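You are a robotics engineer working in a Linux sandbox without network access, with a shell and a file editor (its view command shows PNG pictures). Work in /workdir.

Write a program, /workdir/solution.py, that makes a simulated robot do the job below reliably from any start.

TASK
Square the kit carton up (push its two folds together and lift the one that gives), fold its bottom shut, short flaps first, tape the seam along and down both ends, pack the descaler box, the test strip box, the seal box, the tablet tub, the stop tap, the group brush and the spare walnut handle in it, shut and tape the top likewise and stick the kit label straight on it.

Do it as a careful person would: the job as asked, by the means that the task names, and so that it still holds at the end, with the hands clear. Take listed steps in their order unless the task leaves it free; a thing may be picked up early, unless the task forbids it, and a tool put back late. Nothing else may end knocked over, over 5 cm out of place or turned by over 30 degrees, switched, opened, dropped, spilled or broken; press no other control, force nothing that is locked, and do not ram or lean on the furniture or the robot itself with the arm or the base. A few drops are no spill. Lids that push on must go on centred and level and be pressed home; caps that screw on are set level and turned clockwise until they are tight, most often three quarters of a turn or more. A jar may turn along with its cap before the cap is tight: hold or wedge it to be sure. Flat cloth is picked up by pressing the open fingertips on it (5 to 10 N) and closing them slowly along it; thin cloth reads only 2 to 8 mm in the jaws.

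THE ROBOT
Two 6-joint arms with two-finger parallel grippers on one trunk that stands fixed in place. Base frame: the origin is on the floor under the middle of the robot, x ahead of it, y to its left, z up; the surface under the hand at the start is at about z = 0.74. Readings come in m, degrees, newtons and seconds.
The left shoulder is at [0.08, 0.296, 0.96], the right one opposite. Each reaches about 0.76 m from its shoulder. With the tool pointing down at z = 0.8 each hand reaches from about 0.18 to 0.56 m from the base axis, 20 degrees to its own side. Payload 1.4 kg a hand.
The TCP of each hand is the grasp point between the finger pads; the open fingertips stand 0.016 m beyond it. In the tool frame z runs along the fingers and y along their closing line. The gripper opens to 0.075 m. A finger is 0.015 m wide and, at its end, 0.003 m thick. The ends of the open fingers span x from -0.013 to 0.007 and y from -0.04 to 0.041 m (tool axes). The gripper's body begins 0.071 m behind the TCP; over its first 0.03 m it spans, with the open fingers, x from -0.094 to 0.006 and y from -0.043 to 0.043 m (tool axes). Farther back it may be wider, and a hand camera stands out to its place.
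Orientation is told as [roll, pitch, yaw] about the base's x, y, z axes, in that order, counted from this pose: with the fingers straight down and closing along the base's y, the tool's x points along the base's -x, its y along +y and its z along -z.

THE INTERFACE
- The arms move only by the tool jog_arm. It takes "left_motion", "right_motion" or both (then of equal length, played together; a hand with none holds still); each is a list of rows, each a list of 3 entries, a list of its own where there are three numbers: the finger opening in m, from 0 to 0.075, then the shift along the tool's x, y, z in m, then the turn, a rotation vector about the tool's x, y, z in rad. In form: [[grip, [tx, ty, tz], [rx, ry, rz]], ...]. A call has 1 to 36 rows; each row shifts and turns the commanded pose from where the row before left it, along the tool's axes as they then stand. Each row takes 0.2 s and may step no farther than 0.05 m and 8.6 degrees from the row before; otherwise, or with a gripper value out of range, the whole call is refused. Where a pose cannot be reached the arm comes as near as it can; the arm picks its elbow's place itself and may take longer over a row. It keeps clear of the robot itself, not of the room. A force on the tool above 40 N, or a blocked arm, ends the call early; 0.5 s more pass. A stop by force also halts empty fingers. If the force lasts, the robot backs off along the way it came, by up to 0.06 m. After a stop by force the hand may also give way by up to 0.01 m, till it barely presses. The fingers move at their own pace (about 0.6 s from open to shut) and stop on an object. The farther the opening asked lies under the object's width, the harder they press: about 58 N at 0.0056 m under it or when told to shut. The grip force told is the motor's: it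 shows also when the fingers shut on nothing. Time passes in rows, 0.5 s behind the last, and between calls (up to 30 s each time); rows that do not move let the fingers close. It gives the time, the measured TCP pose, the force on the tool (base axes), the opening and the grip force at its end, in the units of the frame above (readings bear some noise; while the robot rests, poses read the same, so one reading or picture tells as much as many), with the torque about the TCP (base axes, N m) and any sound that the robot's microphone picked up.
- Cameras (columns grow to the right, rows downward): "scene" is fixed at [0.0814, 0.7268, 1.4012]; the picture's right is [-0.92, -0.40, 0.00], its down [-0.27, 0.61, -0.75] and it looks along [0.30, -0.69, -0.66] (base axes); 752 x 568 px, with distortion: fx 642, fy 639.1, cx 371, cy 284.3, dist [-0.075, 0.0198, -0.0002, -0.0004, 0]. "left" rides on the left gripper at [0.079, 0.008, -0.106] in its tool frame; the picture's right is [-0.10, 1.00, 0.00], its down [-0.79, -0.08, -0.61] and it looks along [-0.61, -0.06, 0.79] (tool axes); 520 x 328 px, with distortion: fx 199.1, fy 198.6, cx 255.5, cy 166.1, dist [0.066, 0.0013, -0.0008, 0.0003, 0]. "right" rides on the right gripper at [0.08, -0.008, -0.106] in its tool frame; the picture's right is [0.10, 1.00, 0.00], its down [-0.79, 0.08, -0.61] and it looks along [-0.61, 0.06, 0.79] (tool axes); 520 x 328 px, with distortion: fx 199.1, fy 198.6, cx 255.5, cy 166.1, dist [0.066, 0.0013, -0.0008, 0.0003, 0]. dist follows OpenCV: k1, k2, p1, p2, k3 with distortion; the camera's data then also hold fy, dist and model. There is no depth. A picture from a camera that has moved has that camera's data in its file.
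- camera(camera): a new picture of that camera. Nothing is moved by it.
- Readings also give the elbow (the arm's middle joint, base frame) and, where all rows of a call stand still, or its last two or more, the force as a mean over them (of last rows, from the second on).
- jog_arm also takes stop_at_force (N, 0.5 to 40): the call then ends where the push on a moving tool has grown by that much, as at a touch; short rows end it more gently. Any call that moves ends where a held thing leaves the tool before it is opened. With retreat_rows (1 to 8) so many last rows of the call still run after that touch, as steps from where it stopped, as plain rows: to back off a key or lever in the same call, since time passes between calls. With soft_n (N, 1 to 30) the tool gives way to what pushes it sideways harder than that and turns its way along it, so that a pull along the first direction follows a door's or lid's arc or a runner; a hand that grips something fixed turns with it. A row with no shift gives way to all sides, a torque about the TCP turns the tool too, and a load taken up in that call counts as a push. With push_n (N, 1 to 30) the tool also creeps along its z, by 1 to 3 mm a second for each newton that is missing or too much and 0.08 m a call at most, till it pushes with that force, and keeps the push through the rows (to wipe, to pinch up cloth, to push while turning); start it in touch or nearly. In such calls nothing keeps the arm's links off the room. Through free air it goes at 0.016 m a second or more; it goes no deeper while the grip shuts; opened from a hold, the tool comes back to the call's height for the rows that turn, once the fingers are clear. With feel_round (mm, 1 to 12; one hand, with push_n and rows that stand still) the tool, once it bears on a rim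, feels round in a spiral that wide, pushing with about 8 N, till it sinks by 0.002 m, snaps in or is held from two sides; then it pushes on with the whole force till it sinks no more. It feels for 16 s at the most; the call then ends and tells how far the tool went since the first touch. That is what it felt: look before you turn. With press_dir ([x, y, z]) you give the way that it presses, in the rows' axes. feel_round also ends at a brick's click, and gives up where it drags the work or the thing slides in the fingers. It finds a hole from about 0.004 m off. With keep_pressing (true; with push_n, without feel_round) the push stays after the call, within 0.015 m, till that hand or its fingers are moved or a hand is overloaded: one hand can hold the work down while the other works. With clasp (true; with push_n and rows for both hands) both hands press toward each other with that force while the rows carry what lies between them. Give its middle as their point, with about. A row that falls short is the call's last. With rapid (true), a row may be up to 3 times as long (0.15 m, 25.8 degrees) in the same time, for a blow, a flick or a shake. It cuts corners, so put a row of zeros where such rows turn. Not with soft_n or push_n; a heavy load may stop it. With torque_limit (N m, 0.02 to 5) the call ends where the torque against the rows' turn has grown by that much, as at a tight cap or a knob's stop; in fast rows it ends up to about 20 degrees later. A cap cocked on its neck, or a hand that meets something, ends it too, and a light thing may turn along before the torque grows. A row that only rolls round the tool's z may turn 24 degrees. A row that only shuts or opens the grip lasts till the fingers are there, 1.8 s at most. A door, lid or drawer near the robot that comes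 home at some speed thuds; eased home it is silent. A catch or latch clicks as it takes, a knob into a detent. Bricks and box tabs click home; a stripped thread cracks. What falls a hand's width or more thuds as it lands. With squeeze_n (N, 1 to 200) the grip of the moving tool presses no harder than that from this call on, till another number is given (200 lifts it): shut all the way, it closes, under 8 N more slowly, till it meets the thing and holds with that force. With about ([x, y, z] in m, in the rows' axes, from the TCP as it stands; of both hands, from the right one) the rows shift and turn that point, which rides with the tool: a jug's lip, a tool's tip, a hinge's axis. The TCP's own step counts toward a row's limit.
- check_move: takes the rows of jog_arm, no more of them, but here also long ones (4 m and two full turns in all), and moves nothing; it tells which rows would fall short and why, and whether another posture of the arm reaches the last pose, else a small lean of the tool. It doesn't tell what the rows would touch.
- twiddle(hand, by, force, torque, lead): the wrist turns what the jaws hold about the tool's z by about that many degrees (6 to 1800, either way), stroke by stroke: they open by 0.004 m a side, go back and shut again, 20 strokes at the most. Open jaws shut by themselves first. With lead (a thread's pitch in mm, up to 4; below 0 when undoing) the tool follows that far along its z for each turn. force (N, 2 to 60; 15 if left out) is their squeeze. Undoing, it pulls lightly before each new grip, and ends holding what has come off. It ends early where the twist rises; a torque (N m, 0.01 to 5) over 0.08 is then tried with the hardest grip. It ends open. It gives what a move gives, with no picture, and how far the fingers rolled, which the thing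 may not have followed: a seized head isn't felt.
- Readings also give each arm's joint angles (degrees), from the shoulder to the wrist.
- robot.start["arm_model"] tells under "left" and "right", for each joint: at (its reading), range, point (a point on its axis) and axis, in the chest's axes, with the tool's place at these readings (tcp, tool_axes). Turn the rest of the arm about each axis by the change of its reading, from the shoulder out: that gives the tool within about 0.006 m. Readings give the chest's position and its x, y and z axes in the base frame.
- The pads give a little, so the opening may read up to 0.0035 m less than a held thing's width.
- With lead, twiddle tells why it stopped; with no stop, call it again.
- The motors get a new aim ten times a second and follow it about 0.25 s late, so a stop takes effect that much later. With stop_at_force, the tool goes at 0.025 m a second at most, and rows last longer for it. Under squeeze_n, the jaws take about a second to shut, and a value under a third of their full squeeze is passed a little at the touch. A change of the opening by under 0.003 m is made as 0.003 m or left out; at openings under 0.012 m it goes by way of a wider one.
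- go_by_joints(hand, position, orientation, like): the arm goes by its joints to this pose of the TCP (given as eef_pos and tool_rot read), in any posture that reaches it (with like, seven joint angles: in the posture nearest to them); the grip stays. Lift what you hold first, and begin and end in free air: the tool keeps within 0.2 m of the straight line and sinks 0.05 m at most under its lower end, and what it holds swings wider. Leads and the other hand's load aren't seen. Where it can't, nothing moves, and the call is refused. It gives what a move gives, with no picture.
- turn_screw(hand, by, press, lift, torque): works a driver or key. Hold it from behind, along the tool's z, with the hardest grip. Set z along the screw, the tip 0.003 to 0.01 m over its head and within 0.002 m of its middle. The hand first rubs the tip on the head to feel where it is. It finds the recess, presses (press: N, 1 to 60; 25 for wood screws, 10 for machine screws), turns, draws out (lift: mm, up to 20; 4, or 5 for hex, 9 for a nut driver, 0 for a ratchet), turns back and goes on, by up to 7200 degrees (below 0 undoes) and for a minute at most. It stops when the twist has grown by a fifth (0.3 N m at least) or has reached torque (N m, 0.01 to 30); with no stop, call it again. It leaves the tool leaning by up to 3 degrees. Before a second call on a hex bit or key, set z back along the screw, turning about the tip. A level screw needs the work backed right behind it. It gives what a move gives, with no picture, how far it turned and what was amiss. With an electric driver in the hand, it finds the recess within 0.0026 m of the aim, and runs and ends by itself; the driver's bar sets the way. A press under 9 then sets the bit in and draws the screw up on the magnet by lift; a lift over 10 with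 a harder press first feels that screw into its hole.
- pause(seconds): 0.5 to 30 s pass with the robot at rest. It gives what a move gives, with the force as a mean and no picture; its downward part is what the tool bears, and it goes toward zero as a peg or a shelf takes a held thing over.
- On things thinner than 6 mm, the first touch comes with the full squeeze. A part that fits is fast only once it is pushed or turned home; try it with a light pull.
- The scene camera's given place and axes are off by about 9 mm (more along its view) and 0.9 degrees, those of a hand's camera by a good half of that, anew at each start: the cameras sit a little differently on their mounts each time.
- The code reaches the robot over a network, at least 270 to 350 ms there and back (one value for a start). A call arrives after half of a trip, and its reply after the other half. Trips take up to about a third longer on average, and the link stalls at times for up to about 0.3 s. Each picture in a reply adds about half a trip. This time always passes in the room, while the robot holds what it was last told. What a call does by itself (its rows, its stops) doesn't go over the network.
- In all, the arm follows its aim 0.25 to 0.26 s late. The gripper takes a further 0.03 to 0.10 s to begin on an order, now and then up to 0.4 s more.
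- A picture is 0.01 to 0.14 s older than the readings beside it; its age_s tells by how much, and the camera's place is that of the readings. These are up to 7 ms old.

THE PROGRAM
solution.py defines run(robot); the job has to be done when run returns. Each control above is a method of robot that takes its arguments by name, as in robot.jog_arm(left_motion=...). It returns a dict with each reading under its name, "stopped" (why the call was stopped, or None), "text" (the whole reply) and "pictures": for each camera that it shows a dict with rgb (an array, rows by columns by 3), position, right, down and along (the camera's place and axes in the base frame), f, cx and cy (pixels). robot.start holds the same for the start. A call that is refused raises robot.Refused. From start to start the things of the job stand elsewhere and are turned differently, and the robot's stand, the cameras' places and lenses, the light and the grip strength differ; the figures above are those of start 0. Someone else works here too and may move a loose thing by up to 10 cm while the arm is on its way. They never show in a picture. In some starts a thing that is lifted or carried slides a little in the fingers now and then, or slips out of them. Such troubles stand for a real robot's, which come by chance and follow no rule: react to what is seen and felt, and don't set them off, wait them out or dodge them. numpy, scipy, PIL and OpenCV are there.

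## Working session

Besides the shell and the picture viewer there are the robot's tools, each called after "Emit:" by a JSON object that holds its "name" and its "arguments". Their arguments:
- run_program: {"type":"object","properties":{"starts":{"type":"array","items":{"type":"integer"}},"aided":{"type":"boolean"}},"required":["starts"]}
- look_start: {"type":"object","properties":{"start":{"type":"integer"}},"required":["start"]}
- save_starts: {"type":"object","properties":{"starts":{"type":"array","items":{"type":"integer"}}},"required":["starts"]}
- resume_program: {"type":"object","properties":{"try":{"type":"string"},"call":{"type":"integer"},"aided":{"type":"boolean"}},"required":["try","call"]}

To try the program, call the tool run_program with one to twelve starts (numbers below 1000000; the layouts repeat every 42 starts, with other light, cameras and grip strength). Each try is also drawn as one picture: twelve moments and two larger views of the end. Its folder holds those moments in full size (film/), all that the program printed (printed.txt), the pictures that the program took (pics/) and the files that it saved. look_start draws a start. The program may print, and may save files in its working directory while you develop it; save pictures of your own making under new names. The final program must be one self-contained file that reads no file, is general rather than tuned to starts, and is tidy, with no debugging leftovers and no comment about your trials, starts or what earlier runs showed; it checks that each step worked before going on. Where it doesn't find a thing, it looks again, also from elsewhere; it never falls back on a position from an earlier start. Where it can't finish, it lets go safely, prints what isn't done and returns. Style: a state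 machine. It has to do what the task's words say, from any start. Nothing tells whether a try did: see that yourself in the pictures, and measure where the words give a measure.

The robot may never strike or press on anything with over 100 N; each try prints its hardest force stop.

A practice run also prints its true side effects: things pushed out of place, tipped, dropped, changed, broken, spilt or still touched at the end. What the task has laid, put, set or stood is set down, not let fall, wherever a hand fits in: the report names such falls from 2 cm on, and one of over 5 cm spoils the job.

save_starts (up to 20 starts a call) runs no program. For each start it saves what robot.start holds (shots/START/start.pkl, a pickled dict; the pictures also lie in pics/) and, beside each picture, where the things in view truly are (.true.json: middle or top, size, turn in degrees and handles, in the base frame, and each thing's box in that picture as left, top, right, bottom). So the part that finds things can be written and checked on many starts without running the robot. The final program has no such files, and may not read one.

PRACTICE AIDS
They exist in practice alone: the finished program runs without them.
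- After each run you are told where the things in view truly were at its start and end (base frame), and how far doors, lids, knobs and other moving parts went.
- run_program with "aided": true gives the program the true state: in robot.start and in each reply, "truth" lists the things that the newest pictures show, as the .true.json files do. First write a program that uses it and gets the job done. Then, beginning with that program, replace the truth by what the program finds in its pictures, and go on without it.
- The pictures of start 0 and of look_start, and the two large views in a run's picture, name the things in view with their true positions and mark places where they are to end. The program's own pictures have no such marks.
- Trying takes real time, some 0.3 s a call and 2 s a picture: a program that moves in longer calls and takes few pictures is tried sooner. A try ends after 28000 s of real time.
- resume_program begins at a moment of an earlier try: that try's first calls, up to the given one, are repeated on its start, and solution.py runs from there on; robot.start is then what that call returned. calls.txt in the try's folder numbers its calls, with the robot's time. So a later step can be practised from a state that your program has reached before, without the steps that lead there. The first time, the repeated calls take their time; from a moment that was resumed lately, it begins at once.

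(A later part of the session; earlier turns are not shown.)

```bash
cd /workdir && cat src/core.py src/plan.py src/motion.py
```

```text
import re
from collections import Counter
from contextlib import suppress
from dataclasses import dataclass, replace
from itertools import islice, product

import cv2
import numpy as np
from scipy import sparse
from scipy.optimize import least_squares
from scipy.spatial.transform import Rotation as Rot

# ---------------------------------------------------------------- geometry

X, Y, Z = np.eye(3)
DOWN = np.diag([-1.0, 1.0, -1.0])
HANDS = ("left", "right")
SIDE = {"left": 1.0, "right": -1.0}
OTHER = {"left": "right", "right": "left"}
TABLE = 0.74
FINGERTIP = 0.016
OPEN = 0.075


class Trouble(Exception):
    """A step did not work."""


def vec(*a):
    return np.array(a, float)


def norm(v, **options):
    return np.linalg.norm(v, axis=-1, **options)


def unit(v):
    return np.asarray(v, float) / norm(v, keepdims=True)


def sin(degrees):
    return np.sin(np.radians(degrees))


def cos(degrees):
    return np.cos(np.radians(degrees))


def turn(axis, degrees):
    return Rot.from_rotvec(unit(axis) * np.radians(degrees)).as_matrix()


def rotvec(R):
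    return Rot.from_matrix(R).as_rotvec()


def angle_between(Ra, Rb):
    return np.degrees(norm(rotvec(Ra.T @ Rb)))


def wrap(degrees, period=360.0):
    return (degrees + period / 2) % period - period / 2


def heading(degrees):
    return vec(cos(degrees), sin(degrees), 0)


def bearing(v):
    return np.degrees(np.arctan2(v[1], v[0]))


def on_table(p, height=0.0):
    return vec(p[0], p[1], TABLE + height)


def tool_axes(z, x):
    """Tool frame with the fingers along z and its x as near to the given x as can be."""
    z = unit(z)
    x = unit(x - np.dot(x, z) * z)
    return np.column_stack([x, np.cross(z, x), z])


@dataclass(frozen=True, eq=False)
class Pose:
    """A place and axes for the TCP, with the finger opening (None: as it is) and the wrench that the
    hand is to exert there (force, and torque about the TCP)."""
    p: np.ndarray
    R: np.ndarray
    grip: float = None
    wrench: np.ndarray = 0.0

    def __add__(self, shift):
        return replace(self, p=self.p + shift)

    def __sub__(self, shift):
        return self + -shift

    def ahead(self, distance):
        return self + distance * self.R[:, 2]

    def opened(self, gap):
        return replace(self, grip=gap)

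    def pushing(self, force, at=None):
        at = self.tip if at is None else at
        return replace(self, wrench=self.wrench + np.r_[force, np.cross(at - self.p, force)])

    def slack(self):
        return Pose(self.p, self.R)

    @property
    def tip(self):
        return self.p + FINGERTIP * self.R[:, 2]


def tip_at(tip, R):
    return Pose(tip - FINGERTIP * R[:, 2], R)


def line(a, b, step=0.03, turn_step=7.0, count=None):
    """Poses from a (left out) to b on a straight line."""
    rv = rotvec(a.R.T @ b.R)
    n = count or int(np.ceil(max(norm(b.p - a.p) / step, np.degrees(norm(rv)) / turn_step, 1)))
    return [Pose(a.p + k * (b.p - a.p), a.R @ Rot.from_rotvec(k * rv).as_matrix(), b.grip,
                 a.wrench + k * (b.wrench - a.wrench)) for k in np.arange(1, n + 1) / n]


# ---------------------------------------------------------------- arm kinematics

UPPER, FORE, FORE_BEND, LINK = 0.264, np.hypot(0.245, 0.06), np.arctan2(0.06, 0.245), 0.0743
WRIST_TO_TCP = vec(0.044, 0, 0.166)
LOW, HIGH = vec(-148, -88, 24, -88, 2, -118), vec(173, 118, 175, 88, 178, 118)
STIFFNESS = np.radians(vec(80, 80, 80, 10, 10, 10))     # of the motors, N m per degree
GIVE = vec(0, 0.055, 0.02, 0.35, 1.05, 0.8)             # behind the motors, degrees per N m
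FRICTION = vec(0.11, 0.31, 0.25, 0.35, 0.25, 0.2)       # degrees that a joint stays behind


class Arm:
    """Kinematics of an arm as drawn. Joint angles are in degrees, one set or rows of them."""

    def __init__(self, hand):
        self.side = SIDE[hand]
        self.base = vec(0.06, 0.3 * self.side, 0.96)

    def chain(self, q):
        """The TCP's place and axes, and a point on each joint's axis with that axis."""
        s = self.side
        a = np.radians(q).T[..., None]
        out = np.cos(a[0]) * X - s * np.sin(a[0]) * Y
        normal = s * np.sin(a[0]) * X + np.cos(a[0]) * Y
        way = lambda t: np.sin(t) * out + np.cos(t) * Z
        shoulder = self.base + 0.02 * out
        elbow = shoulder + UPPER * way(a[1])
        knuckle = elbow + FORE * way(a[1] + a[2] - FORE_BEND)
        pitch = a[1] + a[2] + a[3]
        link, x0 = way(pitch), way(pitch + np.pi / 2)
        wrist = knuckle + LINK * link
        swing = s * (a[4] - np.pi / 2)
        z = np.cos(swing) * link + np.sin(swing) * normal
        y0 = np.cos(swing) * normal - np.sin(swing) * link
        x = np.cos(a[5]) * x0 - s * np.sin(a[5]) * y0
        y = np.cos(a[5]) * y0 + s * np.sin(a[5]) * x0
        R = np.stack([x, y, z], -1)
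        points = np.stack([self.base + 0 * out, shoulder, elbow, knuckle, wrist, wrist], -2)
        axes = np.stack([0 * out - s * Z, normal, normal, normal, -s * x0, -s * z], -2)
        return wrist + R @ WRIST_TO_TCP, R, points, axes

    def forward(self, q):
        return Pose(*self.chain(q)[:2])

    def inverse(self, pose):
        """Joint angles for a pose, limits not heeded; None beyond the arm's length."""
        s, R = self.side, pose.R
        w = pose.p - R @ WRIST_TO_TCP - self.base
        out = heading(bearing(w))
        z = R[:, 2]
        swing = np.arcsin(np.clip(z[1] * out[0] - z[0] * out[1], -1, 1))
        pitch = np.arctan2(z @ out, z[2]) % (2 * np.pi)
        r = w @ out - 0.02 - LINK * np.sin(pitch)
        h = w[2] - LINK * np.cos(pitch)
        c = (r * r + h * h - UPPER ** 2 - FORE ** 2) / (2 * UPPER * FORE)
        if abs(c) > 1:
            return None
        bend = np.arccos(c)
        lift = np.arctan2(r, h) - np.arctan2(FORE * np.sin(bend), UPPER + FORE * np.cos(bend))
        elbow = bend + FORE_BEND
        x0 = np.cos(pitch) * out - np.sin(pitch) * Z
        roll = np.arctan2(s * (R[:, 1] @ x0), R[:, 0] @ x0)
        return vec(-s * bearing(w), np.degrees(lift), np.degrees(elbow), wrap(np.degrees(pitch - lift - elbow)),
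                   90 + s * np.degrees(swing), np.degrees(roll))

    def jacobian(self, q):
        """Shift of the TCP and turn of the tool per radian, a row for each joint."""
        p, _, points, axes = self.chain(q)
        return np.hstack([np.cross(axes, p - points), axes])

    def weight(self, q):
        """The torque of the arm's own weight on each joint."""
        p, R, points, axes = Arm.chain(self, q)
        middles = np.stack([points[..., 1:3, :].mean(-2), points[..., 2:4, :].mean(-2), points[..., 3, :],
                            points[..., 4, :], p + R @ vec(-0.035, 0, -0.11)], -2)
        borne = np.triu(np.ones((6, 6)))[:, 1:] * vec(11.8, 8.3, 4.4, 3.4, 8.8)
        levers = borne @ middles - borne.sum(1)[:, None] * points
        return axes[..., 1] * levers[..., 0] - axes[..., 0] * levers[..., 1]


class TrueArm(Arm):
    """The arm as it really moves for given motor angles: its joints are offset and sag, its foot is shifted."""

    def __init__(self, hand, offset=0.0, shift=0.0):
        super().__init__(hand)
        self.base = self.base + shift
        self.offset = offset

    def chain(self, q):
        return super().chain(q + self.offset + GIVE * self.weight(q))

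    def inverse(self, pose):
        q = super().inverse(pose)
        return None if q is None else q - self.offset - GIVE * self.weight(q - self.offset)

    def reach(self, pose):
        """Degrees left to the nearest joint limit or to the stretched arm; below 0 when out of reach."""
        q = self.inverse(pose)
        return -50.0 if q is None else min((q - LOW).min(), (HIGH - q).min())

    def solve(self, pose):
        """Motor angles for the pose or for the nearest one allowed; the place counts more than the turn."""
        q, inward = self.inverse(pose), pose
        if q is not None and (q > LOW + 1).all() and (q < HIGH - 1).all():
            return q
        while q is None:
            inward = inward + 0.02 * unit(self.base - inward.p + pose.R @ WRIST_TO_TCP)
            q = self.inverse(inward)

        def miss(q):
            got = self.forward(q)
            return np.r_[(got.p - pose.p) * 10, rotvec(got.R @ pose.R.T)]
        return least_squares(miss, np.clip(q, LOW + 1.01, HIGH - 1.01), bounds=(LOW + 1, HIGH - 1), xtol=1e-5).x


# ---------------------------------------------------------------- ways through free air

FINGER_BALLS = np.array([[-0.003, 0.002, 0.009, 0.008], [-0.008, 0.005, -0.008, 0.013], [-0.018, 0.007, -0.03, 0.02],
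                         [-0.02, 0.004, -0.055, 0.024], [-0.055, 0.004, -0.058, 0.024]])
HAND_BALLS = np.array([[-0.044 + x, y, -0.087, 0.03] for x in (-0.027, 0.027) for y in (-0.02, 0.02)]
                      + [[-0.044, 0, -0.125, 0.038], [0.085, 0, -0.112, 0.024], [0.045, 0, -0.122, 0.014],
                         [0.012, 0, -0.132, 0.016]])
LINK_RADII = vec(0.045, 0.045, 0.045, 0.055, 0.055, 0.05, 0.045, 0.045, 0.042, 0.042)
SHYNESS = 0.022     # the arms refuse to come nearer to each other
NO_BALLS = np.zeros((0, 4))
JOINT_LEVERS = np.radians(vec(0.4, 0.4, 0.35, 0.25, 0.2, 0.12))


def hand_balls(gap, held=NO_BALLS):
    """The hand and what it holds as balls (x, y, z, radius) in the tool's axes."""
    finger = FINGER_BALLS + [0, gap / 2, 0, 0]
    return np.vstack([finger, finger * [1, -1, 1, 1], HAND_BALLS, held])


def arm_balls(arm, q, tool):
    """Middles (one set for each row of joint angles) and radii of the balls that cover an arm."""
    p, R, points, axes = arm.chain(np.atleast_2d(q))
    shoulder, elbow, knuckle, wrist = points[:, 1:5].transpose(1, 0, 2)
    links = [shoulder + k * (elbow - shoulder) for k in (0.3, 0.53, 0.77, 1)]
    links += [elbow + k * (knuckle - elbow) for k in (0.25, 0.5, 0.75, 1)]
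    links += [wrist, wrist + 0.05 * arm.side * axes[:, 4]]
    middles = np.concatenate([np.stack(links, 1), p[:, None] + tool[:, :3] @ R.transpose(0, 2, 1)], 1)
    return middles, np.r_[LINK_RADII, tool[:, 3]]


def block(middle, yaw, size):
    """An upright obstacle that stands on the table, as its foot's middle, its axes and half its extent."""
    return on_table(middle), turn(Z, yaw), vec(size[0] / 2, size[1] / 2, size[2])


def grown(obstacle, by):
    return obstacle[0], obstacle[1], obstacle[2] + by


STAND = [(vec(0, 0, 0.872), np.eye(3), vec(0.16, 0.45, 0.018)), (vec(0, 0, 0.7), np.eye(3), vec(0.11, 0.4, 0.16)),
         (vec(-0.04, 0, 1.0), np.eye(3), vec(0.035, 0.035, 0.6)), (vec(0.02, 0, 1.33), np.eye(3), vec(0.07, 0.07, 0.06))]


def distance_to(points, obstacle):
    middle, axes, half = obstacle
    d = np.abs((points - middle) @ axes) - half
    return norm(np.maximum(d, 0)) + np.minimum(d.max(-1), 0)


def rim(obstacle):
    """Points round a block's foot."""
    middle, axes, half = obstacle
    line = np.linspace(-1, 1, 30)
    return middle + np.array([point for k in line for point in ((k, -1, 0), (k, 1, 0), (-1, k, 0), (1, k, 0))]) * half @ axes.T


def gap_between(obstacle, things):
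    return min(distance_to(rim(obstacle), thing.block()).min() for thing in things)


def blocked(eye, rays, obstacle):
    """Which of these rays from a point meet the obstacle."""
    middle, axes, half = obstacle
    ends = (np.array([-half, half]) - (eye - middle) @ axes).reshape((2,) + (1,) * (rays.ndim - 1) + (3,)) / (rays @ axes + 1e-9)
    return np.maximum(ends.min(0).max(-1), 0) < ends.max(0).min(-1)


def clearance(middles, radii, blocks, balls=None, low=False, sunk=0.0):
    """For each set of balls, the least distance to the table, the blocks and the other arm's balls.
    With `low`, the fingers' ends may touch the table, which counts as `sunk` lower."""
    least = middles[..., 2] - TABLE + sunk + 0.04 * low * (radii < 0.015)
    for obstacle in blocks:
        least = np.minimum(least, distance_to(middles, obstacle))
    if balls is not None:
        others, sizes = balls
        squares = ((middles ** 2).sum(-1)[..., None] + (others ** 2).sum(-1)[..., None, :]
                   - 2 * middles @ others.swapaxes(-1, -2))
        least = np.minimum(least, (np.sqrt(np.maximum(squares, 0)) - sizes).min(-1) - SHYNESS)
    return (least - radii).min(-1)


def joint_distance(qa, qb):
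    return norm((qb - qa) * JOINT_LEVERS)


def find_way(qa, qb, room, margin=0.025):
    """Corners of a way in joint space on which room(q) keeps the margin (less near ends that do not have it)."""
    ends = room(np.array([qa, qb]))

    def shortfall(corners):
        q = np.vstack([np.linspace(a, b, int(joint_distance(a, b) / 0.015) + 2) for a, b in zip(corners, corners[1:])])
        asked = np.minimum(margin, np.minimum(ends[0] - 0.003 + 0.1 * joint_distance(q, qa),
                                              ends[1] - 0.003 + 0.1 * joint_distance(q, qb)))
        return np.maximum(asked - room(q), 0).sum()

    def cost(via):
        corners = [qa, *via, qb]
        return 200 * shortfall(corners) + sum(joint_distance(a, b) for a, b in zip(corners, corners[1:]))

    if shortfall([qa, qb]) == 0:
        return [qa, qb]
    chance = np.random.default_rng(0)
    allowed = lambda q: np.clip(q, LOW + 4, HIGH - 4)
    best = None
    for count, spread in ((1, 20), (2, 20), (2, 35), (3, 30), (3, 45), (4, 45)):
        straight = np.linspace(qa, qb, count + 2)[1:-1]
        via = min((allowed(straight + chance.normal(0, spread, 6) + chance.normal(0, spread / 2, (count, 6)))
                   for _ in range(50)), key=cost)
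        least = cost(via)
        for size in np.geomspace(15, 3, 130):
            other = allowed(via + chance.normal(0, size, via.shape) * (chance.random(via.shape) < 0.4))
            price = cost(other)
            if price < least:
                least, via = price, other
        if best is None or least < best[0]:
            best = least, [qa, *via, qb]
        if shortfall(best[1]) < 0.003:
            break
    return best[1] if shortfall(best[1]) < 0.04 else None


# ---------------------------------------------------------------- moving the arms

class Hand:
    """What is known of one hand: where it is meant to be and what it was last told."""

    def __init__(self, name, start):
        self.name = name
        self.drawn, self.arm = Arm(name), TrueArm(name)
        self.holds, self.held, self.load = None, NO_BALLS, (0.0, np.zeros(3))
        self.grip = min(OPEN, float(start[name + "_finger_gap"]))
        self.read(start)
        self.restart()

    def read(self, reply):
        rot = Rot.from_euler("xyz", reply[self.name + "_tool_rot"], degrees=True).as_matrix() @ DOWN
        self.reading = Pose(vec(*reply[self.name + "_eef_pos"]), rot)
        self.q = self.drawn.inverse(self.reading)
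        if self.q is None:
            self.q = np.delete(vec(*reply[self.name + "_joint angles"]), 2)
        self.gap = reply[self.name + "_finger_gap"]

    def restart(self):
        """Takes up from where the hand has come to rest, after the arm has made that its command."""
        self.command, self.wanted, self.unsure = self.reading, self.q, False
        self.drift, self.torque = np.zeros((2, 6))
        self.relax()

    def relax(self):
        """Aims at no more than staying where the hand is."""
        self.aim, self.bias = self.pose, np.zeros(6)

    def reckon(self):
        """Works out from the joints what the arm is following, since it has not taken a command as given."""
        self.command = self.command_for(self.q, self.torque_at(self.q, replace(self.pose, wrench=self.aim.wrench)))
        self.unsure = True

    @property
    def pose(self):
        return self.arm.forward(self.q - GIVE * self.torque)

    def torque_at(self, q, pose):
        weight, middle = self.load
        return self.arm.jacobian(q) @ pose.pushing(weight * Z, pose.p + pose.R @ middle).wrench

    def command_for(self, q, torque):
        return self.drawn.forward(np.clip(q + torque / STIFFNESS + FRICTION * self.drift + self.bias, LOW + 0.5, HIGH - 0.5))

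    def ask(self, pose):
        """The command that makes the soft joints come to rest at this pose, with its wrench and their friction."""
        q = self.arm.solve(pose)
        self.torque = self.torque_at(q, pose)
        q = q + GIVE * self.torque
        self.drift = np.clip(self.drift + (q - self.wanted) / 0.3, -1, 1)
        self.aim, self.wanted = replace(pose, grip=None), q
        return self.command_for(q, self.torque).opened(pose.grip)

    def rows(self, commands):
        rows = []
        for to in commands:
            p, R = self.command.p, self.command.R
            self.grip = self.grip if to.grip is None else float(to.grip)
            rows.append([self.grip, (R.T @ (to.p - p)).tolist(), rotvec(R.T @ to.R).tolist()])
            self.command = to
        return rows

    def correct(self, gain, most):
        """Asks the joints for more where they have fallen behind, up to a force of about `most`."""
        bias = self.bias + gain * (self.wanted - self.q)
        levers = norm(self.arm.jacobian(self.q)[:, :3]) + 0.03
        self.bias = bias / max(1.0, (np.abs(bias) * STIFFNESS / levers).max() / most)

    def balls(self, q=None):
        return arm_balls(self.arm, self.q if q is None else q, hand_balls(max(self.grip, self.gap), self.held))


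class Rig:
    """The two arms, moved along paths of true poses."""

    def __init__(self, robot):
        self.robot = robot
        self.reply = robot.start
        self.hands = {name: Hand(name, robot.start) for name in HANDS}
        self.left, self.right = self.hands.values()
        self.heard = ""

    def obstacles(self, without=()):
        return []

    def take(self, reply):
        self.reply = reply
        self.heard += " " + str(reply.get("heard") or "")
        for hand in self.hands.values():
            hand.read(reply)
        return reply

    def other(self, hand):
        return self.hands[OTHER[hand.name]]

    def send(self, commands, carrying, options):
        """Sends the commands of one or both hands in as many rows and calls as they take.
        Unless something is carried, a thing that leaves the fingers does not end the move."""
        while len(next(iter(commands.values()))):
            steps = {hand: [] for hand in commands}
            for together in zip(*commands.values()):
                legs = [(steps[hand][-1] if steps[hand] else hand.command, to) for hand, to in zip(commands, together)]
                count = max(len(line(*leg, 0.049, 8.5)) for leg in legs)
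                for hand, leg in zip(commands, legs):
                    steps[hand] += line(*leg, count=count)
            motion = {hand.name + "_motion": hand.rows(steps[hand][:36]) for hand in commands}
            reply = self.take(self.robot.jog_arm(**motion, **options))
            stopped, done = reply["stopped"], 36
            if stopped and (carrying or "left the tool" not in stopped):
                for hand in commands:
                    hand.restart()
                raise Trouble(f"the move was stopped: {stopped}")
            if stopped:
                done = int(re.search(r"row (\d+)", stopped).group(1))
            for hand in commands:
                if stopped:
                    hand.command = hand.reading
                elif f"{hand.name} hand out of reach" in reply["text"]:
                    hand.reckon()
            commands = {hand: steps[hand][done:] for hand in commands}

    def play(self, paths, carrying=False, **options):
        """Runs a path for one or both hands; the shorter one waits at its end."""
        n = max(map(len, paths.values()))
        self.send({hand: [hand.ask(pose) for pose in list(path) + [path[-1]] * (n - len(path))]
                   for hand, path in paths.items()}, carrying, options)

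    def move(self, hand, *poses, step=0.03, turn_step=7.0, **options):
        """Straight lines through these poses."""
        corners = (hand.aim,) + poses
        self.play({hand: sum((line(a, b, step, turn_step) for a, b in zip(corners, poses)), [])}, **options)

    def both(self, poses, count=None, **options):
        """A straight line for each hand, at the same time."""
        count = count or max(len(line(hand.aim, pose)) for hand, pose in poses.items())
        self.play({hand: line(hand.aim, pose, count=count) for hand, pose in poses.items()}, **options)

    def track(self, paths, chunk=2, most=12.0, within=1.0, **options):
        """Follows the paths in short calls, and after each makes up for what has held the hands back.
        At the end it goes on with that for a while, till they are so near to their aim."""
        count = max(map(len, paths.values()))
        for k in range(0, count + 4 * chunk, chunk):
            if k >= count and all(norm(hand.pose.p - hand.aim.p) < within for hand in paths):
                return
            self.play({hand: path[k:k + chunk] or path[-1:] for hand, path in paths.items()}, **options)
            for hand in paths:
                hand.correct(0.7, most)

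    def settle(self, *hands, within=0.0015, **options):
        """Brings hands that hang free closer to their aim."""
        for _ in range(3):
            off = [hand for hand in hands if norm(hand.pose.p - hand.aim.p) > within and hand.arm.reach(hand.aim) > 1]
            if not off:
                return
            for hand in off:
                hand.correct(0.8, 4.0)
            self.play({hand: [hand.aim] for hand in off}, **options)

    def set_grip(self, hand, gap, **options):
        self.play({hand: [hand.aim.opened(gap)]}, **options)

    def room(self, hand, q, without=()):
        """The free room round an arm at these joint angles."""
        return clearance(*hand.balls(q), STAND + self.obstacles(without), self.other(hand).balls())

    def ease(self, paths, without=(), gap=0.0, floor=-1.0, touch=0.0):
        """The least margin that these poses of one or both hands leave, to obstacles and, at 2.5 mm a degree,
        to the joints' limits. Once it is under `floor`, it isn't worked out further. Obstacles count as `touch` smaller."""
        least, angles = 0.04, {}
        for hand, poses in paths.items():
            least = min([least] + [hand.arm.reach(pose) / 400 for pose in poses])
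            if least < max(floor, -0.1):
                return least
            angles[hand] = np.array([hand.arm.inverse(pose) for pose in poses])
        obstacles, balls = [(middle, axes, half - touch) for middle, axes, half in self.obstacles(without)], None
        for hand, q in angles.items():
            own = arm_balls(hand.arm, q, hand_balls(paths[hand][0].grip or gap, hand.held))
            least, balls = min(least, clearance(*own, STAND + obstacles, balls, low=True, sunk=touch).min()), own
        return least

    def easiest(self, choices, paths_of, cost=lambda choice: 0.0, **options):
        """The choice whose poses leave the most margin, less its cost; and that margin."""
        best, worth, margin = None, -1.0, -1.0
        for choice in sorted(choices, key=cost):
            if 0.04 - cost(choice) <= worth:
                break
            ease = self.ease(paths_of(choice), floor=worth + cost(choice), **options)
            if ease - cost(choice) > worth:
                best, worth, margin = choice, ease - cost(choice), ease
        if best is None:
            raise Trouble("there is no room for the next move")
        return best, margin

    def anchor(self, hand):
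        """Gives a free hand its command outright, so that the shifts of the rows count from there."""
        rot, hand.unsure = Rot.from_matrix(hand.command.R @ DOWN).as_euler("xyz", degrees=True), False
        with suppress(self.robot.Refused):
            self.take(self.robot.go_by_joints(hand=hand.name, position=hand.command.p.tolist(), orientation=rot.tolist(),
                                              like=self.reply[hand.name + "_joint angles"]))

    def swing(self, hand, pose, without=(), **options):
        """Takes a hand to this pose through free air."""
        if hand.unsure:
            self.anchor(hand)
        qa, qb = hand.arm.solve(hand.aim), hand.arm.solve(pose)
        corners = find_way(qa, qb, lambda q: self.room(hand, q, without))
        if corners is None:
            raise Trouble(f"no free way for the {hand.name} arm")
        path = []
        for a, b in zip(corners, corners[1:]):
            for n in range(1, 200):
                p, R = hand.arm.chain(np.linspace(a, b, n + 1))[:2]
                turns = np.degrees(norm(rotvec(R[1:] @ R[:-1].transpose(0, 2, 1))))
                if norm(np.diff(p, axis=0)).max() < 0.04 and turns.max() < 8:
                    break
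            path += [Pose(*at) for at in zip(p[1:], R[1:])]
            path.append(path[-1])
        hand.bias = np.zeros(6)
        self.play({hand: path[:-2] + [pose]}, **options)
        if hand.unsure or norm(hand.pose.p - hand.arm.forward(qb).p) > 0.018:
            self.anchor(hand)
            self.play({hand: [pose]}, **options)

    def pause(self, seconds):
        self.take(self.robot.pause(seconds=seconds))
```

```bash
cd /workdir && cat src/carry.py src/pack.py
```

```text
# ---------------------------------------------------------------- carrying things

LEANS = (0, -15, 15, -28, 28, -36, 36, -43, 42, -48, -53)
TILTS = (0, -10, 10, -18, 18, -28, 28, -36, 36, -43, 43)


def hovering(pose, share=1.0):
    return pose.ahead(-0.04 * share) + 0.035 * share * Z


@dataclass(frozen=True, eq=False)
class Grasp:
    """The tool's pose in a thing's axes, the thing's width there, the opening to come with, and how far
    the shutting jaws turn the thing."""
    pose: Pose
    width: float
    gap: float
    twist: float = 0.0

    def at(self, at, yaw):
        return Pose(at + turn(Z, yaw) @ self.pose.p, turn(Z, yaw) @ self.pose.R)

    def filled(self, gap):
        return 0.45 * self.width < gap < 1.1 * self.width + 0.008


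def grasp_of(thing, spin, lean=0.0, tilt=0.0, twist=0, slide=0.0):
    """Unspun, the camera is toward the thing's x. A lean points the fingers toward the camera's side.
    A tilt points them sideways; the lower finger then slides over the table as the jaws shut."""
    R = turn(Z, spin) @ turn(Y, -lean) @ turn(X, tilt) @ tool_axes(-Z, X)
    width = thing.size[0] if spin % 180 == 90 else thing.width
    twist = twist * np.interp(width, (0.013, 0.03, 0.05, 0.06), (45, 33, 12, 0))
    lowest = max(0.007 * sin(-lean), 0.013 * sin(lean)) + (width / 2 * abs(sin(tilt)) if tilt else 0.003)
    height = (lowest if tilt else max(thing.hold[1], lowest)) - FINGERTIP * R[2, 2]
    closing = heading(spin + 90)
    aside = (height - min(thing.size[2], width) / 2) * (R[:, 2] @ closing) / R[2, 2]
    gap = min((width + 0.02 * abs(sin(twist))) / cos(twist) + 0.022, OPEN)
    pose = Pose(vec(thing.hold[0] + slide, 0, height) + aside * closing, R)
    camera_height = height + R[2] @ vec(0.085, 0, -0.112)
    return Grasp(pose.ahead(min(0.0, (0.035 - camera_height) / R[2, 2])), width, gap, twist)


def square_grasps(thing, leans):
    spins = range(0, 360, 30 if len(thing.yaws) == 1 else 180)
    return (grasp_of(thing, spin, lean) for lean in leans for spin in spins)


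def all_grasps(thing, tilts):
    """The plainest first. Short things can also be taken by their ends, and long ones off their middle."""
    round_, short, long = len(thing.yaws) == 1, thing.size[0] < 0.062, thing.size[0] > 0.09
    ways = product(range(0, 360, 30 if round_ else 90 if short else 180), LEANS, [tilt for tilt in tilts if abs(tilt) <= thing.tilt],
                   (0,) if round_ else (0, -1, 1), (0.0, -0.03, 0.03) if long else (0.0,))
    rated = [(abs(lean) + 1.5 * abs(tilt) + 30 * abs(twist) + 700 * abs(slide) + 35 * (spin % 180 == 90 and not round_), (spin, lean, tilt, twist, slide))
             for spin, lean, tilt, twist, slide in ways if not twist or abs(lean) * long + 2 * abs(tilt) <= 28]
    grasps = (grasp_of(thing, *way) for _, way in sorted(rated))
    return (grasp for grasp in grasps if grasp.pose.tip[2] < min(thing.size[2], grasp.width) - 0.003)


def outline(thing, at, yaw):
    """Points all over the patch of table that a thing covers."""
    xs, ys = (np.linspace(-size / 2, size / 2, int(size / 0.015) + 2) for size in thing.size[:2])
    return at + (grid(xs, ys, -TABLE).reshape(-1, 3) + thing.offset) @ turn(Z, yaw).T


def balls_of(thing, grasp):
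    """Balls that cover a held thing, in the tool's axes."""
    balls = thing.balls
    if balls is None:
        radius = max(thing.size[2] / 2, 0.016)
        xs, ys = (np.linspace(-1, 1, int(size / 0.04) + 1) * max(size / 2 - 0.6 * radius, 0) * (size > 0.04) for size in thing.size[:2])
        balls = np.array([[x, y, thing.size[2] / 2, radius] for x in xs for y in ys])
    return np.c_[(balls[:, :3] - grasp.pose.p) @ grasp.pose.R, balls[:, 3]]


class Carrier(Watcher):
    """The robot as it picks things up and sets them down."""

    def grasp_ease(self, hand, thing, grasp, at, yaw):
        pose = grasp.at(at, yaw)
        return self.ease({hand: [pose, hovering(pose)]}, [thing], grasp.gap, floor=0.0, touch=0.008)

    def usable(self, hand, thing, grasps, least):
        """The first of these grasps that leave a hand this margin. An arm that is nearly stretched is unsteady."""
        def fits(grasp):
            q = hand.arm.inverse(grasp.at(thing.at, thing.yaw + grasp.twist))
            return q is not None and (q[2] - 30) / 3000 > least and self.grasp_ease(hand, thing, grasp, thing.at, thing.yaw + grasp.twist) > least
        return list(islice(filter(fits, grasps), 14))

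    def free_places(self, thing, xs, ys, yaws, keep_out):
        """Places on the table where a thing would lie clear of all others."""
        others = [other.block() for other in self.standing_about([thing])]
        for yaw in yaws:
            middles = grid(xs, ys).reshape(-1, 3)
            points = middles[:, None] + outline(thing, np.zeros(3), yaw)
            gap = np.min([distance_to(points, obstacle) - 0.022 for obstacle in others]
                         + [distance_to(points, obstacle) for obstacle in keep_out + STAND], (0, 2))
            yield from ((at, yaw) for at in middles[(gap > 0) & self.on_the_table(points, 0.012).all(-1)])

    def take_up(self, hand, thing, grasp):
        """Picks a thing up; returns False if it turns out to lie elsewhere or the grip fails."""
        at, yaw = thing.at, thing.yaw
        above = lambda share=1.0: hovering(grasp.at(thing.at, thing.yaw + grasp.twist), share).opened(grasp.gap)
        self.make_way(hand)
        self.swing(hand, above())
        self.pause(0.5)
        if not thing.confirm([self.picture(camera) for camera in ((hand, None) if thing is self.gun else (hand,))]):
            self.look_for(hand, thing)
            thing.yaw = yaw + wrap(thing.yaw - yaw, thing.yaws.stop) * (len(thing.yaws) > 1)
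            if norm(thing.at - at) > 0.012 or abs(thing.yaw - yaw) > 12:
                return False
            self.swing(hand, above())
        pose = above(0.0).opened(None)
        for share in (0.6, 0.3) if hand.q[2] < 80 else (0.6,):
            self.move(hand, above(share))
            self.settle(hand)
        self.move(hand, pose, step=0.012)
        if norm(hand.pose.p - pose.p) < 0.008 + 0.012 * abs(pose.R[2, 1]):
            self.set_grip(hand, 0.0, squeeze_n=thing.squeeze)
        if grasp.filled(hand.gap):
            hand.load = thing.weight, (vec(*(thing.offset + np.zeros(3))[:2], thing.size[2] / 2) - grasp.pose.p) @ grasp.pose.R
            self.move(hand, pose, pose + 0.012 * Z, step=0.004)
        if not grasp.filled(hand.gap):
            self.move(hand, pose, step=0.006)
            self.let_go(hand, grasp.gap)
            self.move(hand, hovering(pose))
            self.look_for(hand, thing)
            thing.misses += norm(thing.at - at) < 0.02
            return False
        hand.holds, hand.held, hand.taken_from = (thing, grasp), balls_of(thing, grasp), (thing.at, thing.yaw + grasp.twist)
        thing.at = None
        self.move(hand, hovering(pose, 0.6), step=0.012, carrying=True)
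        return True

    def let_go(self, hand, gap):
        """Opens the fingers, no lower than the thing has let the hand come."""
        hand.holds, hand.held, hand.load = None, NO_BALLS, (0.0, np.zeros(3))
        rest = hand.aim.slack() + max(0.0, (hand.pose.p - hand.aim.p)[2] - 0.004) * Z
        self.play({hand: [rest, rest.opened(gap)]})

    def set_down(self, hand, at, yaw):
        thing, grasp = hand.holds
        pose = grasp.at(at, yaw)
        self.swing(hand, hovering(pose, 0.6), carrying=True)
        self.settle(hand, within=0.003, carrying=True)
        self.move(hand, pose + 0.01 * Z, step=0.012, carrying=True)
        self.move(hand, pose, step=0.004)
        thing.at, thing.yaw = at, yaw
        self.let_go(hand, min(grasp.width + 0.016, OPEN))
        self.move(hand, hovering(pose), step=0.02)

    def note_loss(self, hand):
        """What has slipped out of a hand lies about under it, unless it has fallen into the open carton."""
        (thing, grasp), pose = hand.holds, hand.pose
        hand.holds, hand.held, hand.load = None, NO_BALLS, (0.0, np.zeros(3))
        R = pose.R @ grasp.pose.R.T
        at = on_table(pose.p - R @ grasp.pose.p)
        if not (self.carton.shut and thing in self.items and distance_to(at, self.carton.block()) < -0.01):
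            thing.at, thing.yaw = at, bearing(R[:, 0])
            self.astray.append((hand, thing))

    def carry(self, hand, thing, places, ways, suits=lambda at, yaw: True):
        """Takes a thing, by one of the grasps that ways() gives, to the first of these places that the hand
        gets it to and that suits. Returns False if there is none."""
        for _ in range(5):
            grasps = ways()
            grasps = grasps[thing.misses % max(len(grasps), 1):]
            needs = [min(0.008, self.grasp_ease(hand, thing, grasp, thing.at, thing.yaw + grasp.twist) - 0.001) for grasp in grasps]
            plans = ((grasp, at, yaw) for at, yaw in places for grasp, need in zip(grasps, needs)
                     if self.grasp_ease(hand, thing, grasp, at, yaw) > need)
            plan = next((plan for plan in plans if suits(*plan[1:])), None)
            if plan is None:
                return False
            if self.take_up(hand, thing, plan[0]):
                self.set_down(hand, *plan[1:])
                thing.misses = 0
                return True
        raise Trouble(f"the {thing.name} could not be picked up")

    def at_hand(self, thing, at, yaw, leans):
        """Whether the left hand can take a thing from this place with one of these leans."""
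        return any(self.grasp_ease(self.left, thing, grasp, at, yaw) > 0.012 for grasp in square_grasps(thing, leans))

    def move_one(self, things, keep_out, leans):
        """Takes one of these items to a place on the left, outside of these zones, where it is at hand with these
        leans, or failing that with any. The right hand passes on what the left one cannot take."""
        xs, ys, yaws = np.arange(0.2, 0.72, 0.015), np.arange(-0.1, 0.58, 0.015), range(-180, 180, 30)
        shoulder, things = self.left.arm.base, sorted(things, key=lambda thing: -thing.at[1])
        tiers = (((0,), 0.007, leans), ((0,), 0.003, leans), ((0,), 0.003, LEANS), (TILTS, 0.007, LEANS), (TILTS, 0.003, LEANS), (TILTS, 0.0, LEANS))
        for (tilts, least, handy), thing in product(tiers, things):
            ways = lambda hand: self.usable(hand, thing, all_grasps(thing, tilts), least)
            hand = next(filter(ways, self.hands.values()), None)
            if hand is None:
                continue
            places = list(self.free_places(thing, xs, ys, yaws, keep_out if hand is self.left else [self.carton.block()]))
            if hand is self.left:
                places.sort(key=lambda place: max(norm((place[0] - shoulder)[:2]), 0.42) - 0.5 * place[0][1] + 0.3 * place[0][0])
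            else:
                places = sorted((place for place in places if place[0][1] > thing.at[1] + 0.04),
                                key=lambda place: norm(place[0] - vec(0.4, 0.1, TABLE)))[:600]
            if self.carry(hand, thing, places, lambda: ways(hand), lambda at, yaw: self.at_hand(thing, at, yaw, handy)):
                return
        raise Trouble("no way to move the " + things[0].name)

    def put_aside(self, keep_out):
        """Takes away the items that lie in these zones or out of the left hand's reach."""
        for _ in range(3 * len(self.items)):
            amiss = [thing for thing in self.standing_about() if thing in self.items and
                     (min(distance_to(outline(thing, thing.at, thing.yaw), zone).min() for zone in keep_out) < -0.006
                      or not (norm((thing.at - self.left.arm.base)[:2]) < 0.5 or self.at_hand(thing, thing.at, thing.yaw, LEANS)))]
            if not amiss:
                return
            self.move_one(amiss, keep_out, LEANS[:4])
        raise Trouble("the table could not be cleared")

# ---------------------------------------------------------------- packing

FLOOR = 2 * BOARD
UPRIGHT = (1, -4, -9)

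# In the order of packing: the shift along the item's own x, the place across the carton and the height of what it
# rests on. All stay near the middle of the carton's length, since the short flaps dip in at its ends as they are folded.
SLOTS = {"descaler box": (0.0, -0.055, 0.0),
         "test strip box": (0.0, 0.058, 0.0),
         "spare walnut handle": (0.004, 0.02, 0.0),
         "group brush": (-0.013, -0.012, 0.0),
         "seal box": (0.0, 0.052, 0.024),
         "tablet tub": (0.0, -0.05, 0.034),
         "stop tap": (0.0, 0.046, 0.05)}


def slot_of(carton, thing, grasp, flip):
    """An item's place and turn in the carton."""
    shift, aside, base = SLOTS[thing.name]
    yaw = carton.yaw + flip - bearing(grasp.pose.R[:, 0])
    return carton.at + shift * heading(yaw) + aside * carton.across + (FLOOR + base) * Z, yaw


def way_in(carton, thing, grasp, flip, tilt, shoulder):
    """Poses from above the flaps down to an item's slot. The hand is long, so it lies along the carton, and near
    a wall it tilts toward the middle. High up it leans away from the shoulder, to spare the wrist."""
    _, aside, base = SLOTS[thing.name]
    (at, yaw), outward = slot_of(carton, thing, grasp, flip), np.sign(aside) * carton.across
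    level, edge, depth = grasp.at(at, yaw), at - thing.width / 2 * outward, carton.block()[2][2] - FLOOR - base

    def turned(axis, degrees):
        return Pose(edge + turn(axis, degrees) @ (level.p - edge), turn(axis, degrees) @ level.R)
    pose, half = (turned(np.cross(outward, Z), share * tilt) for share in (1, 0.4))
    above = turned(np.cross(at - shoulder, Z), 9) + (depth + 0.024) * Z - 0.6 * aside * carton.across
    return [above, half + (depth - 0.06) * Z - 0.4 * aside * carton.across, pose + 0.04 * Z, pose]


class Packer(Taper):
    """The robot as it puts the items into the open carton."""

    def easiest_way_in(self, thing, grasp):
        """The way to an item's slot, and its margin."""
        way = lambda choice: way_in(self.carton, thing, grasp, *choice, self.left.arm.base)
        choice, ease = self.easiest(list(product((0, 180), range(0, 28, 3))), lambda choice: {self.left: way(choice)},
                                    lambda choice: choice[1] / 2500, without=["opening"], gap=thing.width + 0.004, touch=0.007)
        return way(choice), ease

    def lower_in(self, way):
        """Takes the held item in along this way, lets go of it and comes back out."""
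        left, pose = self.left, way[-1]
        self.swing(left, way[0], carrying=True)
        self.settle(left, within=0.003, carrying=True)
        self.move(left, *way[1:-1], step=0.02, carrying=True)
        self.settle(left, carrying=True)
        self.move(left, pose + 0.012 * Z, step=0.012, carrying=True)
        self.move(left, pose, step=0.004)
        self.let_go(left, left.gap + 0.009)
        self.move(left, way[-2], step=0.015)
        self.move(left, way[1], way[0])

    def put_in(self, thing):
        """Sets an item down in its slot, or else makes it readier for that."""
        left = self.left
        grasps = self.usable(left, thing, square_grasps(thing, UPRIGHT), 0.003)
        grasps = grasps[thing.misses % max(len(grasps), 1):]
        ways = ((grasp, *self.easiest_way_in(thing, grasp)) for grasp in grasps)
        grasp, way = next(((grasp, way) for grasp, way, ease in ways if ease > 0.004), (None, None))
        if grasp is None:
            self.move_one([thing], [grown(self.carton.block(), 0.06)], [-4])
        elif self.take_up(left, thing, grasp):
            self.lower_in(way)
```

```bash
cd /workdir && cat src/job.py
```

```text
# ---------------------------------------------------------------- the job, state by state

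class Job(Labeller):
    """Each state does a step, checks it and names the next state."""

    MOST_VISITS = {"pack": 30, "recover": 10, "place_flat": 12, "turn_over": 9, "take_gun": 10, "check_flaps": 12, "face_carton": 10}
    AFTER_TROUBLE = {"loosen": "place_flat", "square": "place_flat", "stand_up": "place_flat",
                     "tape_seam": "check_flaps", "lay_gun": "check_flaps", "stick_label": "take_label"}

    def __init__(self, robot):
        super().__init__(robot)
        self.to_do = ["square the carton", "fold and tape the bottom", "pack the items", "fold and tape the top",
                      "stick the label straight on", "put the tape gun back"]
        self.visits = Counter()
        self.bench = self.keep_out = self.gun_home = self.interrupted = None

    def work(self, state):
        """Runs the states to their end; returns False if one of them has been tried too often."""
        self.visits.clear()
        while state is not None:
            name = state.__name__
            self.visits[name] += 1
            if self.visits[name] > self.MOST_VISITS.get(name, 6):
                return False
            state = self.step(state)
        return True

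    def step(self, state):
        try:
            return state()
        except Exception as trouble:
            print(f"Trouble in {state.__name__}: {trouble}")
            if state != self.recover:
                self.interrupted = state.__name__
            return self.recover

    def done(self, part):
        if part in self.to_do:
            self.to_do.remove(part)
            self.visits.clear()

    # ------------------------------------------------ getting ready

    def survey(self):
        pictures = self.calibrate()
        carton, fit = flat_carton(pictures, self.on_the_table)
        if fit.agreement < 0.8:
            raise Trouble("the carton was not found")
        self.seek(self.leaflet, self.label, self.gun, *self.items, pictures=pictures)
        self.carton = carton
        self.plan_bench()
        return self.clear

    def leeway(self, flat):
        """The room between the flat carton and what stands on the table."""
        return gap_between(flat.block(), (replace(self.label, size=(0.12, 0.118, FEEDER_HEIGHT), offset=0.026 * Y), self.leaflet))

    def plan_bench(self):
        """Chooses where to square the carton, and marks the parts of the table that the work needs."""
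        def paths(flat):
            return {self.left: [pin_pose(flat, 0.03, 0.02), pin_pose(flat, 0.016, 0), stop_pose(flat, 0.018)],
                    self.right: [fork_pose(flat, 2, 0.007)[0].opened(OPEN) + 0.02 * flat.along] + [fork_pose(flat, skew, 0.03)[0] for skew in (60, 125)]}
        places = [Carton(on_table(place), place[2]) for place in
                  product(np.arange(0.39, 0.48, 0.01), np.arange(-0.04, 0.21, 0.02), range(-81, -106, -3))]
        costs = {flat: (abs(flat.at[1]) + abs(flat.at[0] - 0.44)) / 15 + abs(flat.yaw + 92) / 3000
                 + max(0.0, 0.01 - self.ease(self.clasps(replace(flat, skew=90.0)), ["carton", self.gun, *self.items]))
                 for flat in places if self.on_the_table(pin_pose(flat, 0.02, 0).tip) and self.leeway(flat) > 0.012}
        self.bench, _ = self.easiest(costs, paths, costs.get, without=["carton", self.gun, *self.items])
        self.keep_out = [grown(flat.block(), 0.02) for flat in (self.carton, self.detour(), self.bench)]
        self.keep_out += [block(self.bench.at - 0.015 * X, 0, (0.14, 0.84, 0.1)), block(vec(0.39, 0), 0, (0.19, 0.82, 0.1)),
                          block(vec(0.41, 0), 0, (0.36, 0.4, 0.1))]

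    def detour(self):
        """A place short of the bench by way of which the flat carton gets past the label's feeder."""
        def squeeze(via):
            gaps = [self.leeway(flat) for flat in self.carton.way_to(via, self.bench)]
            return np.maximum(0.015 - vec(*gaps), 0).sum() + norm(via.at - self.bench.at) / 50
        return min((replace(self.bench, at=self.bench.at - back * X) for back in np.arange(0, 0.13, 0.03)), key=squeeze)

    def clear(self):
        if self.gun_home is None:
            self.stow_gun()
        self.put_aside(self.keep_out)
        return self.place_flat

    def gun_rests(self):
        """Places out of the way where the tape gun lies ready to be taken up for use."""
        gun, best = self.gun, self.right.arm.base + 0.42 * heading(-45)
        places = sorted(self.free_places(gun, np.arange(0.24, 0.47, 0.02), np.arange(-0.68, -0.45, 0.02), range(20, 71, 10), self.keep_out),
                        key=lambda place: norm((place[0] - best)[:2]) + abs(place[1] - 40) / 300)
        return [place for place in places if self.grasp_ease(self.right, gun, gun_grasp(gun), *place) > 0.02]

    def plain_gun_grasps(self):
        """Grasps with the camera behind the gun or else over it. Those that lean over its roll hold the handle higher up."""
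        gun = self.gun
        grasps = [grasp_of(gun, 180, lean, slide=-0.015 - 0.008 * (lean > 0)) for lean in (-15, -5, -25, 8, 13, 18)]
        grasps += [grasp_of(gun, 0, lean, slide=-0.015) for lean in (6, 18, 28)]
        grasps = [replace(grasp, pose=grasp.pose + 0.011 * (grasp.pose.R[0, 2] < 0) * Z, gap=0.06) for grasp in grasps]
        return [grasp for grasp in grasps if self.grasp_ease(self.right, gun, grasp, gun.at, gun.yaw) > 0.005]

    def stow_gun(self):
        if not self.carry(self.right, self.gun, self.gun_rests(), self.plain_gun_grasps):
            raise Trouble("no place for the tape gun")
        self.gun_home = self.gun_home or self.right.taken_from

    # ------------------------------------------------ squaring the carton

    def place_flat(self):
        self.see_carton()
        carton, bench = self.carton, self.bench
        if carton.standing:
            return self.fold_short_flaps
        if carton.skew > 15:
            return self.stand_up if carton.skew > 75 else self.square
        if carton.near(bench, 0.017, 5):
            return self.loosen
        self.slide(self.detour(), bench)
        return self.place_flat

    def loosen(self):
        if not self.break_open():
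            return self.place_flat
        self.carton = replace(self.carton, skew=10.0)
        self.see_carton()
        return self.square

    def square(self):
        self.or_else = [replace(self.carton, skew=skew) for skew in (8.0, 50.0, 92.0)]
        self.push_square()
        self.carton = self.or_else.pop()
        return self.place_flat

    def stand_up(self):
        self.done("square the carton")
        self.roll()
        return self.place_flat

    # ------------------------------------------------ shutting the end that is up

    def fold_short_flaps(self):
        def paths(carton):
            return self.each(lambda hand: [short_pinch(hand, carton, 0.04)] + [short_push(hand, carton, fold) for fold in (0, 90, 135)]
                             + [astride(hand, carton, depth, 0.06) for depth in (-0.08, 0.0)])
        if self.carton.folds[1] == 0:
            self.steer(self.easiest(self.spots(range(-75, -49, 5)), paths, lambda spot: -(spot.yaw + 50) / 1000, without=["carton"])[0])
            self.see_carton()
            self.fold_short()
        return self.crease_short_flaps

    def crease_short_flaps(self):
        self.carton = replace(self.carton, skew=90.0)
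        self.see_carton()
        self.crease_short()
        return self.bend_long_flaps

    def bend_long_flaps(self):
        """Bends the far long flap, then the near one. One that springs right back has met a short flap."""
        def pinches(carton):
            return {self.left: [long_pinch(carton, side, fold, depth) for side in (1, -1) for fold, depth in ((0, -0.03), (50, 0.03), (27, -0.035))]}
        self.see_carton()
        if self.carton.folds[2] < 15:
            spots = self.spots(range(-58, -29, 4))
            self.bend_long(-1, 48, self.easiest(spots, pinches, lambda spot: norm(spot.at - self.carton.at) / 10, without=["carton"])[0])
            self.see_carton()
        if self.carton.folds[2] < 6:
            return self.crease_short_flaps
        self.bend_long(1, 52, unpressed(self.taping_spot()))
        return self.press_long_flaps

    def press_long_flaps(self):
        self.see_carton()
        return self.check_flaps if self.press_long() else self.press_long_flaps

    def check_flaps(self):
        """Tape holds the long flaps down, or else the carton has to stand well for taping."""
        self.see_carton()
        if min(self.carton.folds) > 70 and self.visits["tape_seam"]:
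            self.carton = replace(self.carton, folds=(90.0,) * 4)
            return self.face_carton
        placed = self.carton.near(self.taping_spot(), 0.035, 9)
        return self.take_gun if placed or self.visits["bend_long_flaps"] > 2 else self.bend_long_flaps

    def take_gun(self):
        gun, rests = self.gun, self.gun_rests()
        if self.grasp_ease(self.right, gun, gun_grasp(gun), gun.at, gun.yaw) < 0.008:
            self.stow_gun()
        if not self.take_up(self.right, gun, gun_grasp(gun)):
            return self.take_gun
        self.right.taken_from = rests[0] if rests else self.right.taken_from
        return self.tape_seam

    def tape_seam(self):
        self.draw_tape()
        return self.lay_gun

    def lay_gun(self):
        self.park(self.left)
        self.set_down(self.right, *self.right.taken_from)
        return self.check_flaps

    def slid_to_best(self, yaw, place, paths):
        """Slides the carton to the spot near this place that suits the poses best, unless it stands about as well."""
        spot, ease = self.easiest(self.spots([yaw]), paths, lambda spot: norm(spot.at - place) / 6, without=["carton"])
        if self.carton.near(spot, 0.035, 12) and self.ease(paths(self.carton), ["carton"]) > min(0.012, ease - 0.008):
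            return False
        self.slide(spot)
        self.see_carton()
        return True

    def face_carton(self):
        """Turns the taped carton to face the robot, ready to be turned over or labelled."""
        yaw, paths = (-95, self.labelling) if self.carton.shut else (-90, self.clasps)
        return self.face_carton if self.slid_to_best(yaw, on_table((0.42, 0)), paths) else self.check_tape

    def check_tape(self):
        if self.tape_holds():
            self.done("fold and tape the top" if self.carton.shut else "fold and tape the bottom")
        elif self.visits["tape_seam"] < 3:
            self.slide(self.taping_spot())
            self.see_carton()
            return self.take_gun
        return self.take_label if self.carton.shut else self.turn_over

    # ------------------------------------------------ packing

    def turn_over(self):
        """Rolls the carton twice, so that it stands on its taped bottom."""
        carton = self.carton
        if carton.standing and carton.shut:
            return self.pack
        if not self.slid_to_best(-90, on_table((0.42 if carton.standing else 0.38, 0)), self.clasps):
            self.roll()
            self.see_carton()
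        return self.turn_over

    def pack(self):
        thing = next((thing for name in SLOTS for thing in self.standing_about() if thing.name == name), None)
        if thing is None:
            self.done("pack the items")
            self.see_carton()
            return self.fold_short_flaps
        self.put_in(thing)
        return self.pack

    # ------------------------------------------------ the label

    def take_label(self):
        if self.right.holds:
            return self.stick_label
        self.park(self.left)
        self.look_for(self.right, self.label)
        return self.stick_label if self.peel_label() else self.take_label

    def stick_label(self):
        self.lay_label()
        return self.rub_label

    def rub_label(self):
        found = self.label_on_top(self.see_carton())
        if found is None:
            return self.take_label
        self.wipe_label(found[0])
        found = self.label_on_top(self.see_carton())
        if found is not None and abs(found[1]) < 6:
            self.done("stick the label straight on")
        return self.return_gun

    # ------------------------------------------------ ending and mending

    def return_gun(self):
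        gun = self.gun
        if self.gun_home is not None and (norm(gun.at - self.gun_home[0]) > 0.025 or abs(wrap(gun.yaw - self.gun_home[1])) > 15):
            at, yaw = self.gun_home
            places = [(at + vec(x, y, 0), yaw) for x, y in ((0, 0), (0, -0.015), (0.015, 0), (-0.015, 0), (0, 0.015))]
            if not self.carry(self.right, gun, places, self.plain_gun_grasps):
                raise Trouble("no way to put the tape gun back")
            self.look_for(self.right, gun)
            return self.return_gun
        self.done("put the tape gun back")
        return self.withdraw

    def withdraw(self):
        self.park(self.left, self.right)
        return None

    def free_hands(self):
        """Backs the hands off from what they touch, sets down what they carry and finds what they have lost."""
        for hand in self.hands.values():
            hand.relax()
            if hand.holds and hand.holds[0] is not self.label and not hand.holds[1].filled(hand.gap):
                self.note_loss(hand)
            if not hand.holds:
                self.set_grip(hand, min(hand.gap + 0.02, OPEN))
            if self.room(hand, hand.q)[0] < 0.02:
                self.move(hand, hand.aim.ahead(-0.03) + 0.03 * Z, step=0.01)
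        for hand in self.hands.values():
            if hand.holds and hand.holds[0] is not self.label:
                self.make_way(hand)
                self.set_down(hand, *hand.taken_from)
        while self.astray:
            self.look_for(*self.astray[0])
            del self.astray[0]

    def recover(self):
        """After a step has gone wrong, sees how things stand and takes the work up again."""
        self.free_hands()
        if self.carton is not None:
            self.see_carton()
        return getattr(self, self.AFTER_TROUBLE.get(self.interrupted, self.interrupted))

    def give_up(self):
        self.free_hands()
        return self.return_gun


def run(robot):
    job = Job(robot)
    if not job.work(job.survey):
        job.work(job.give_up)
    if job.to_do:
        print("Not done: " + ", ".join(job.to_do))
```

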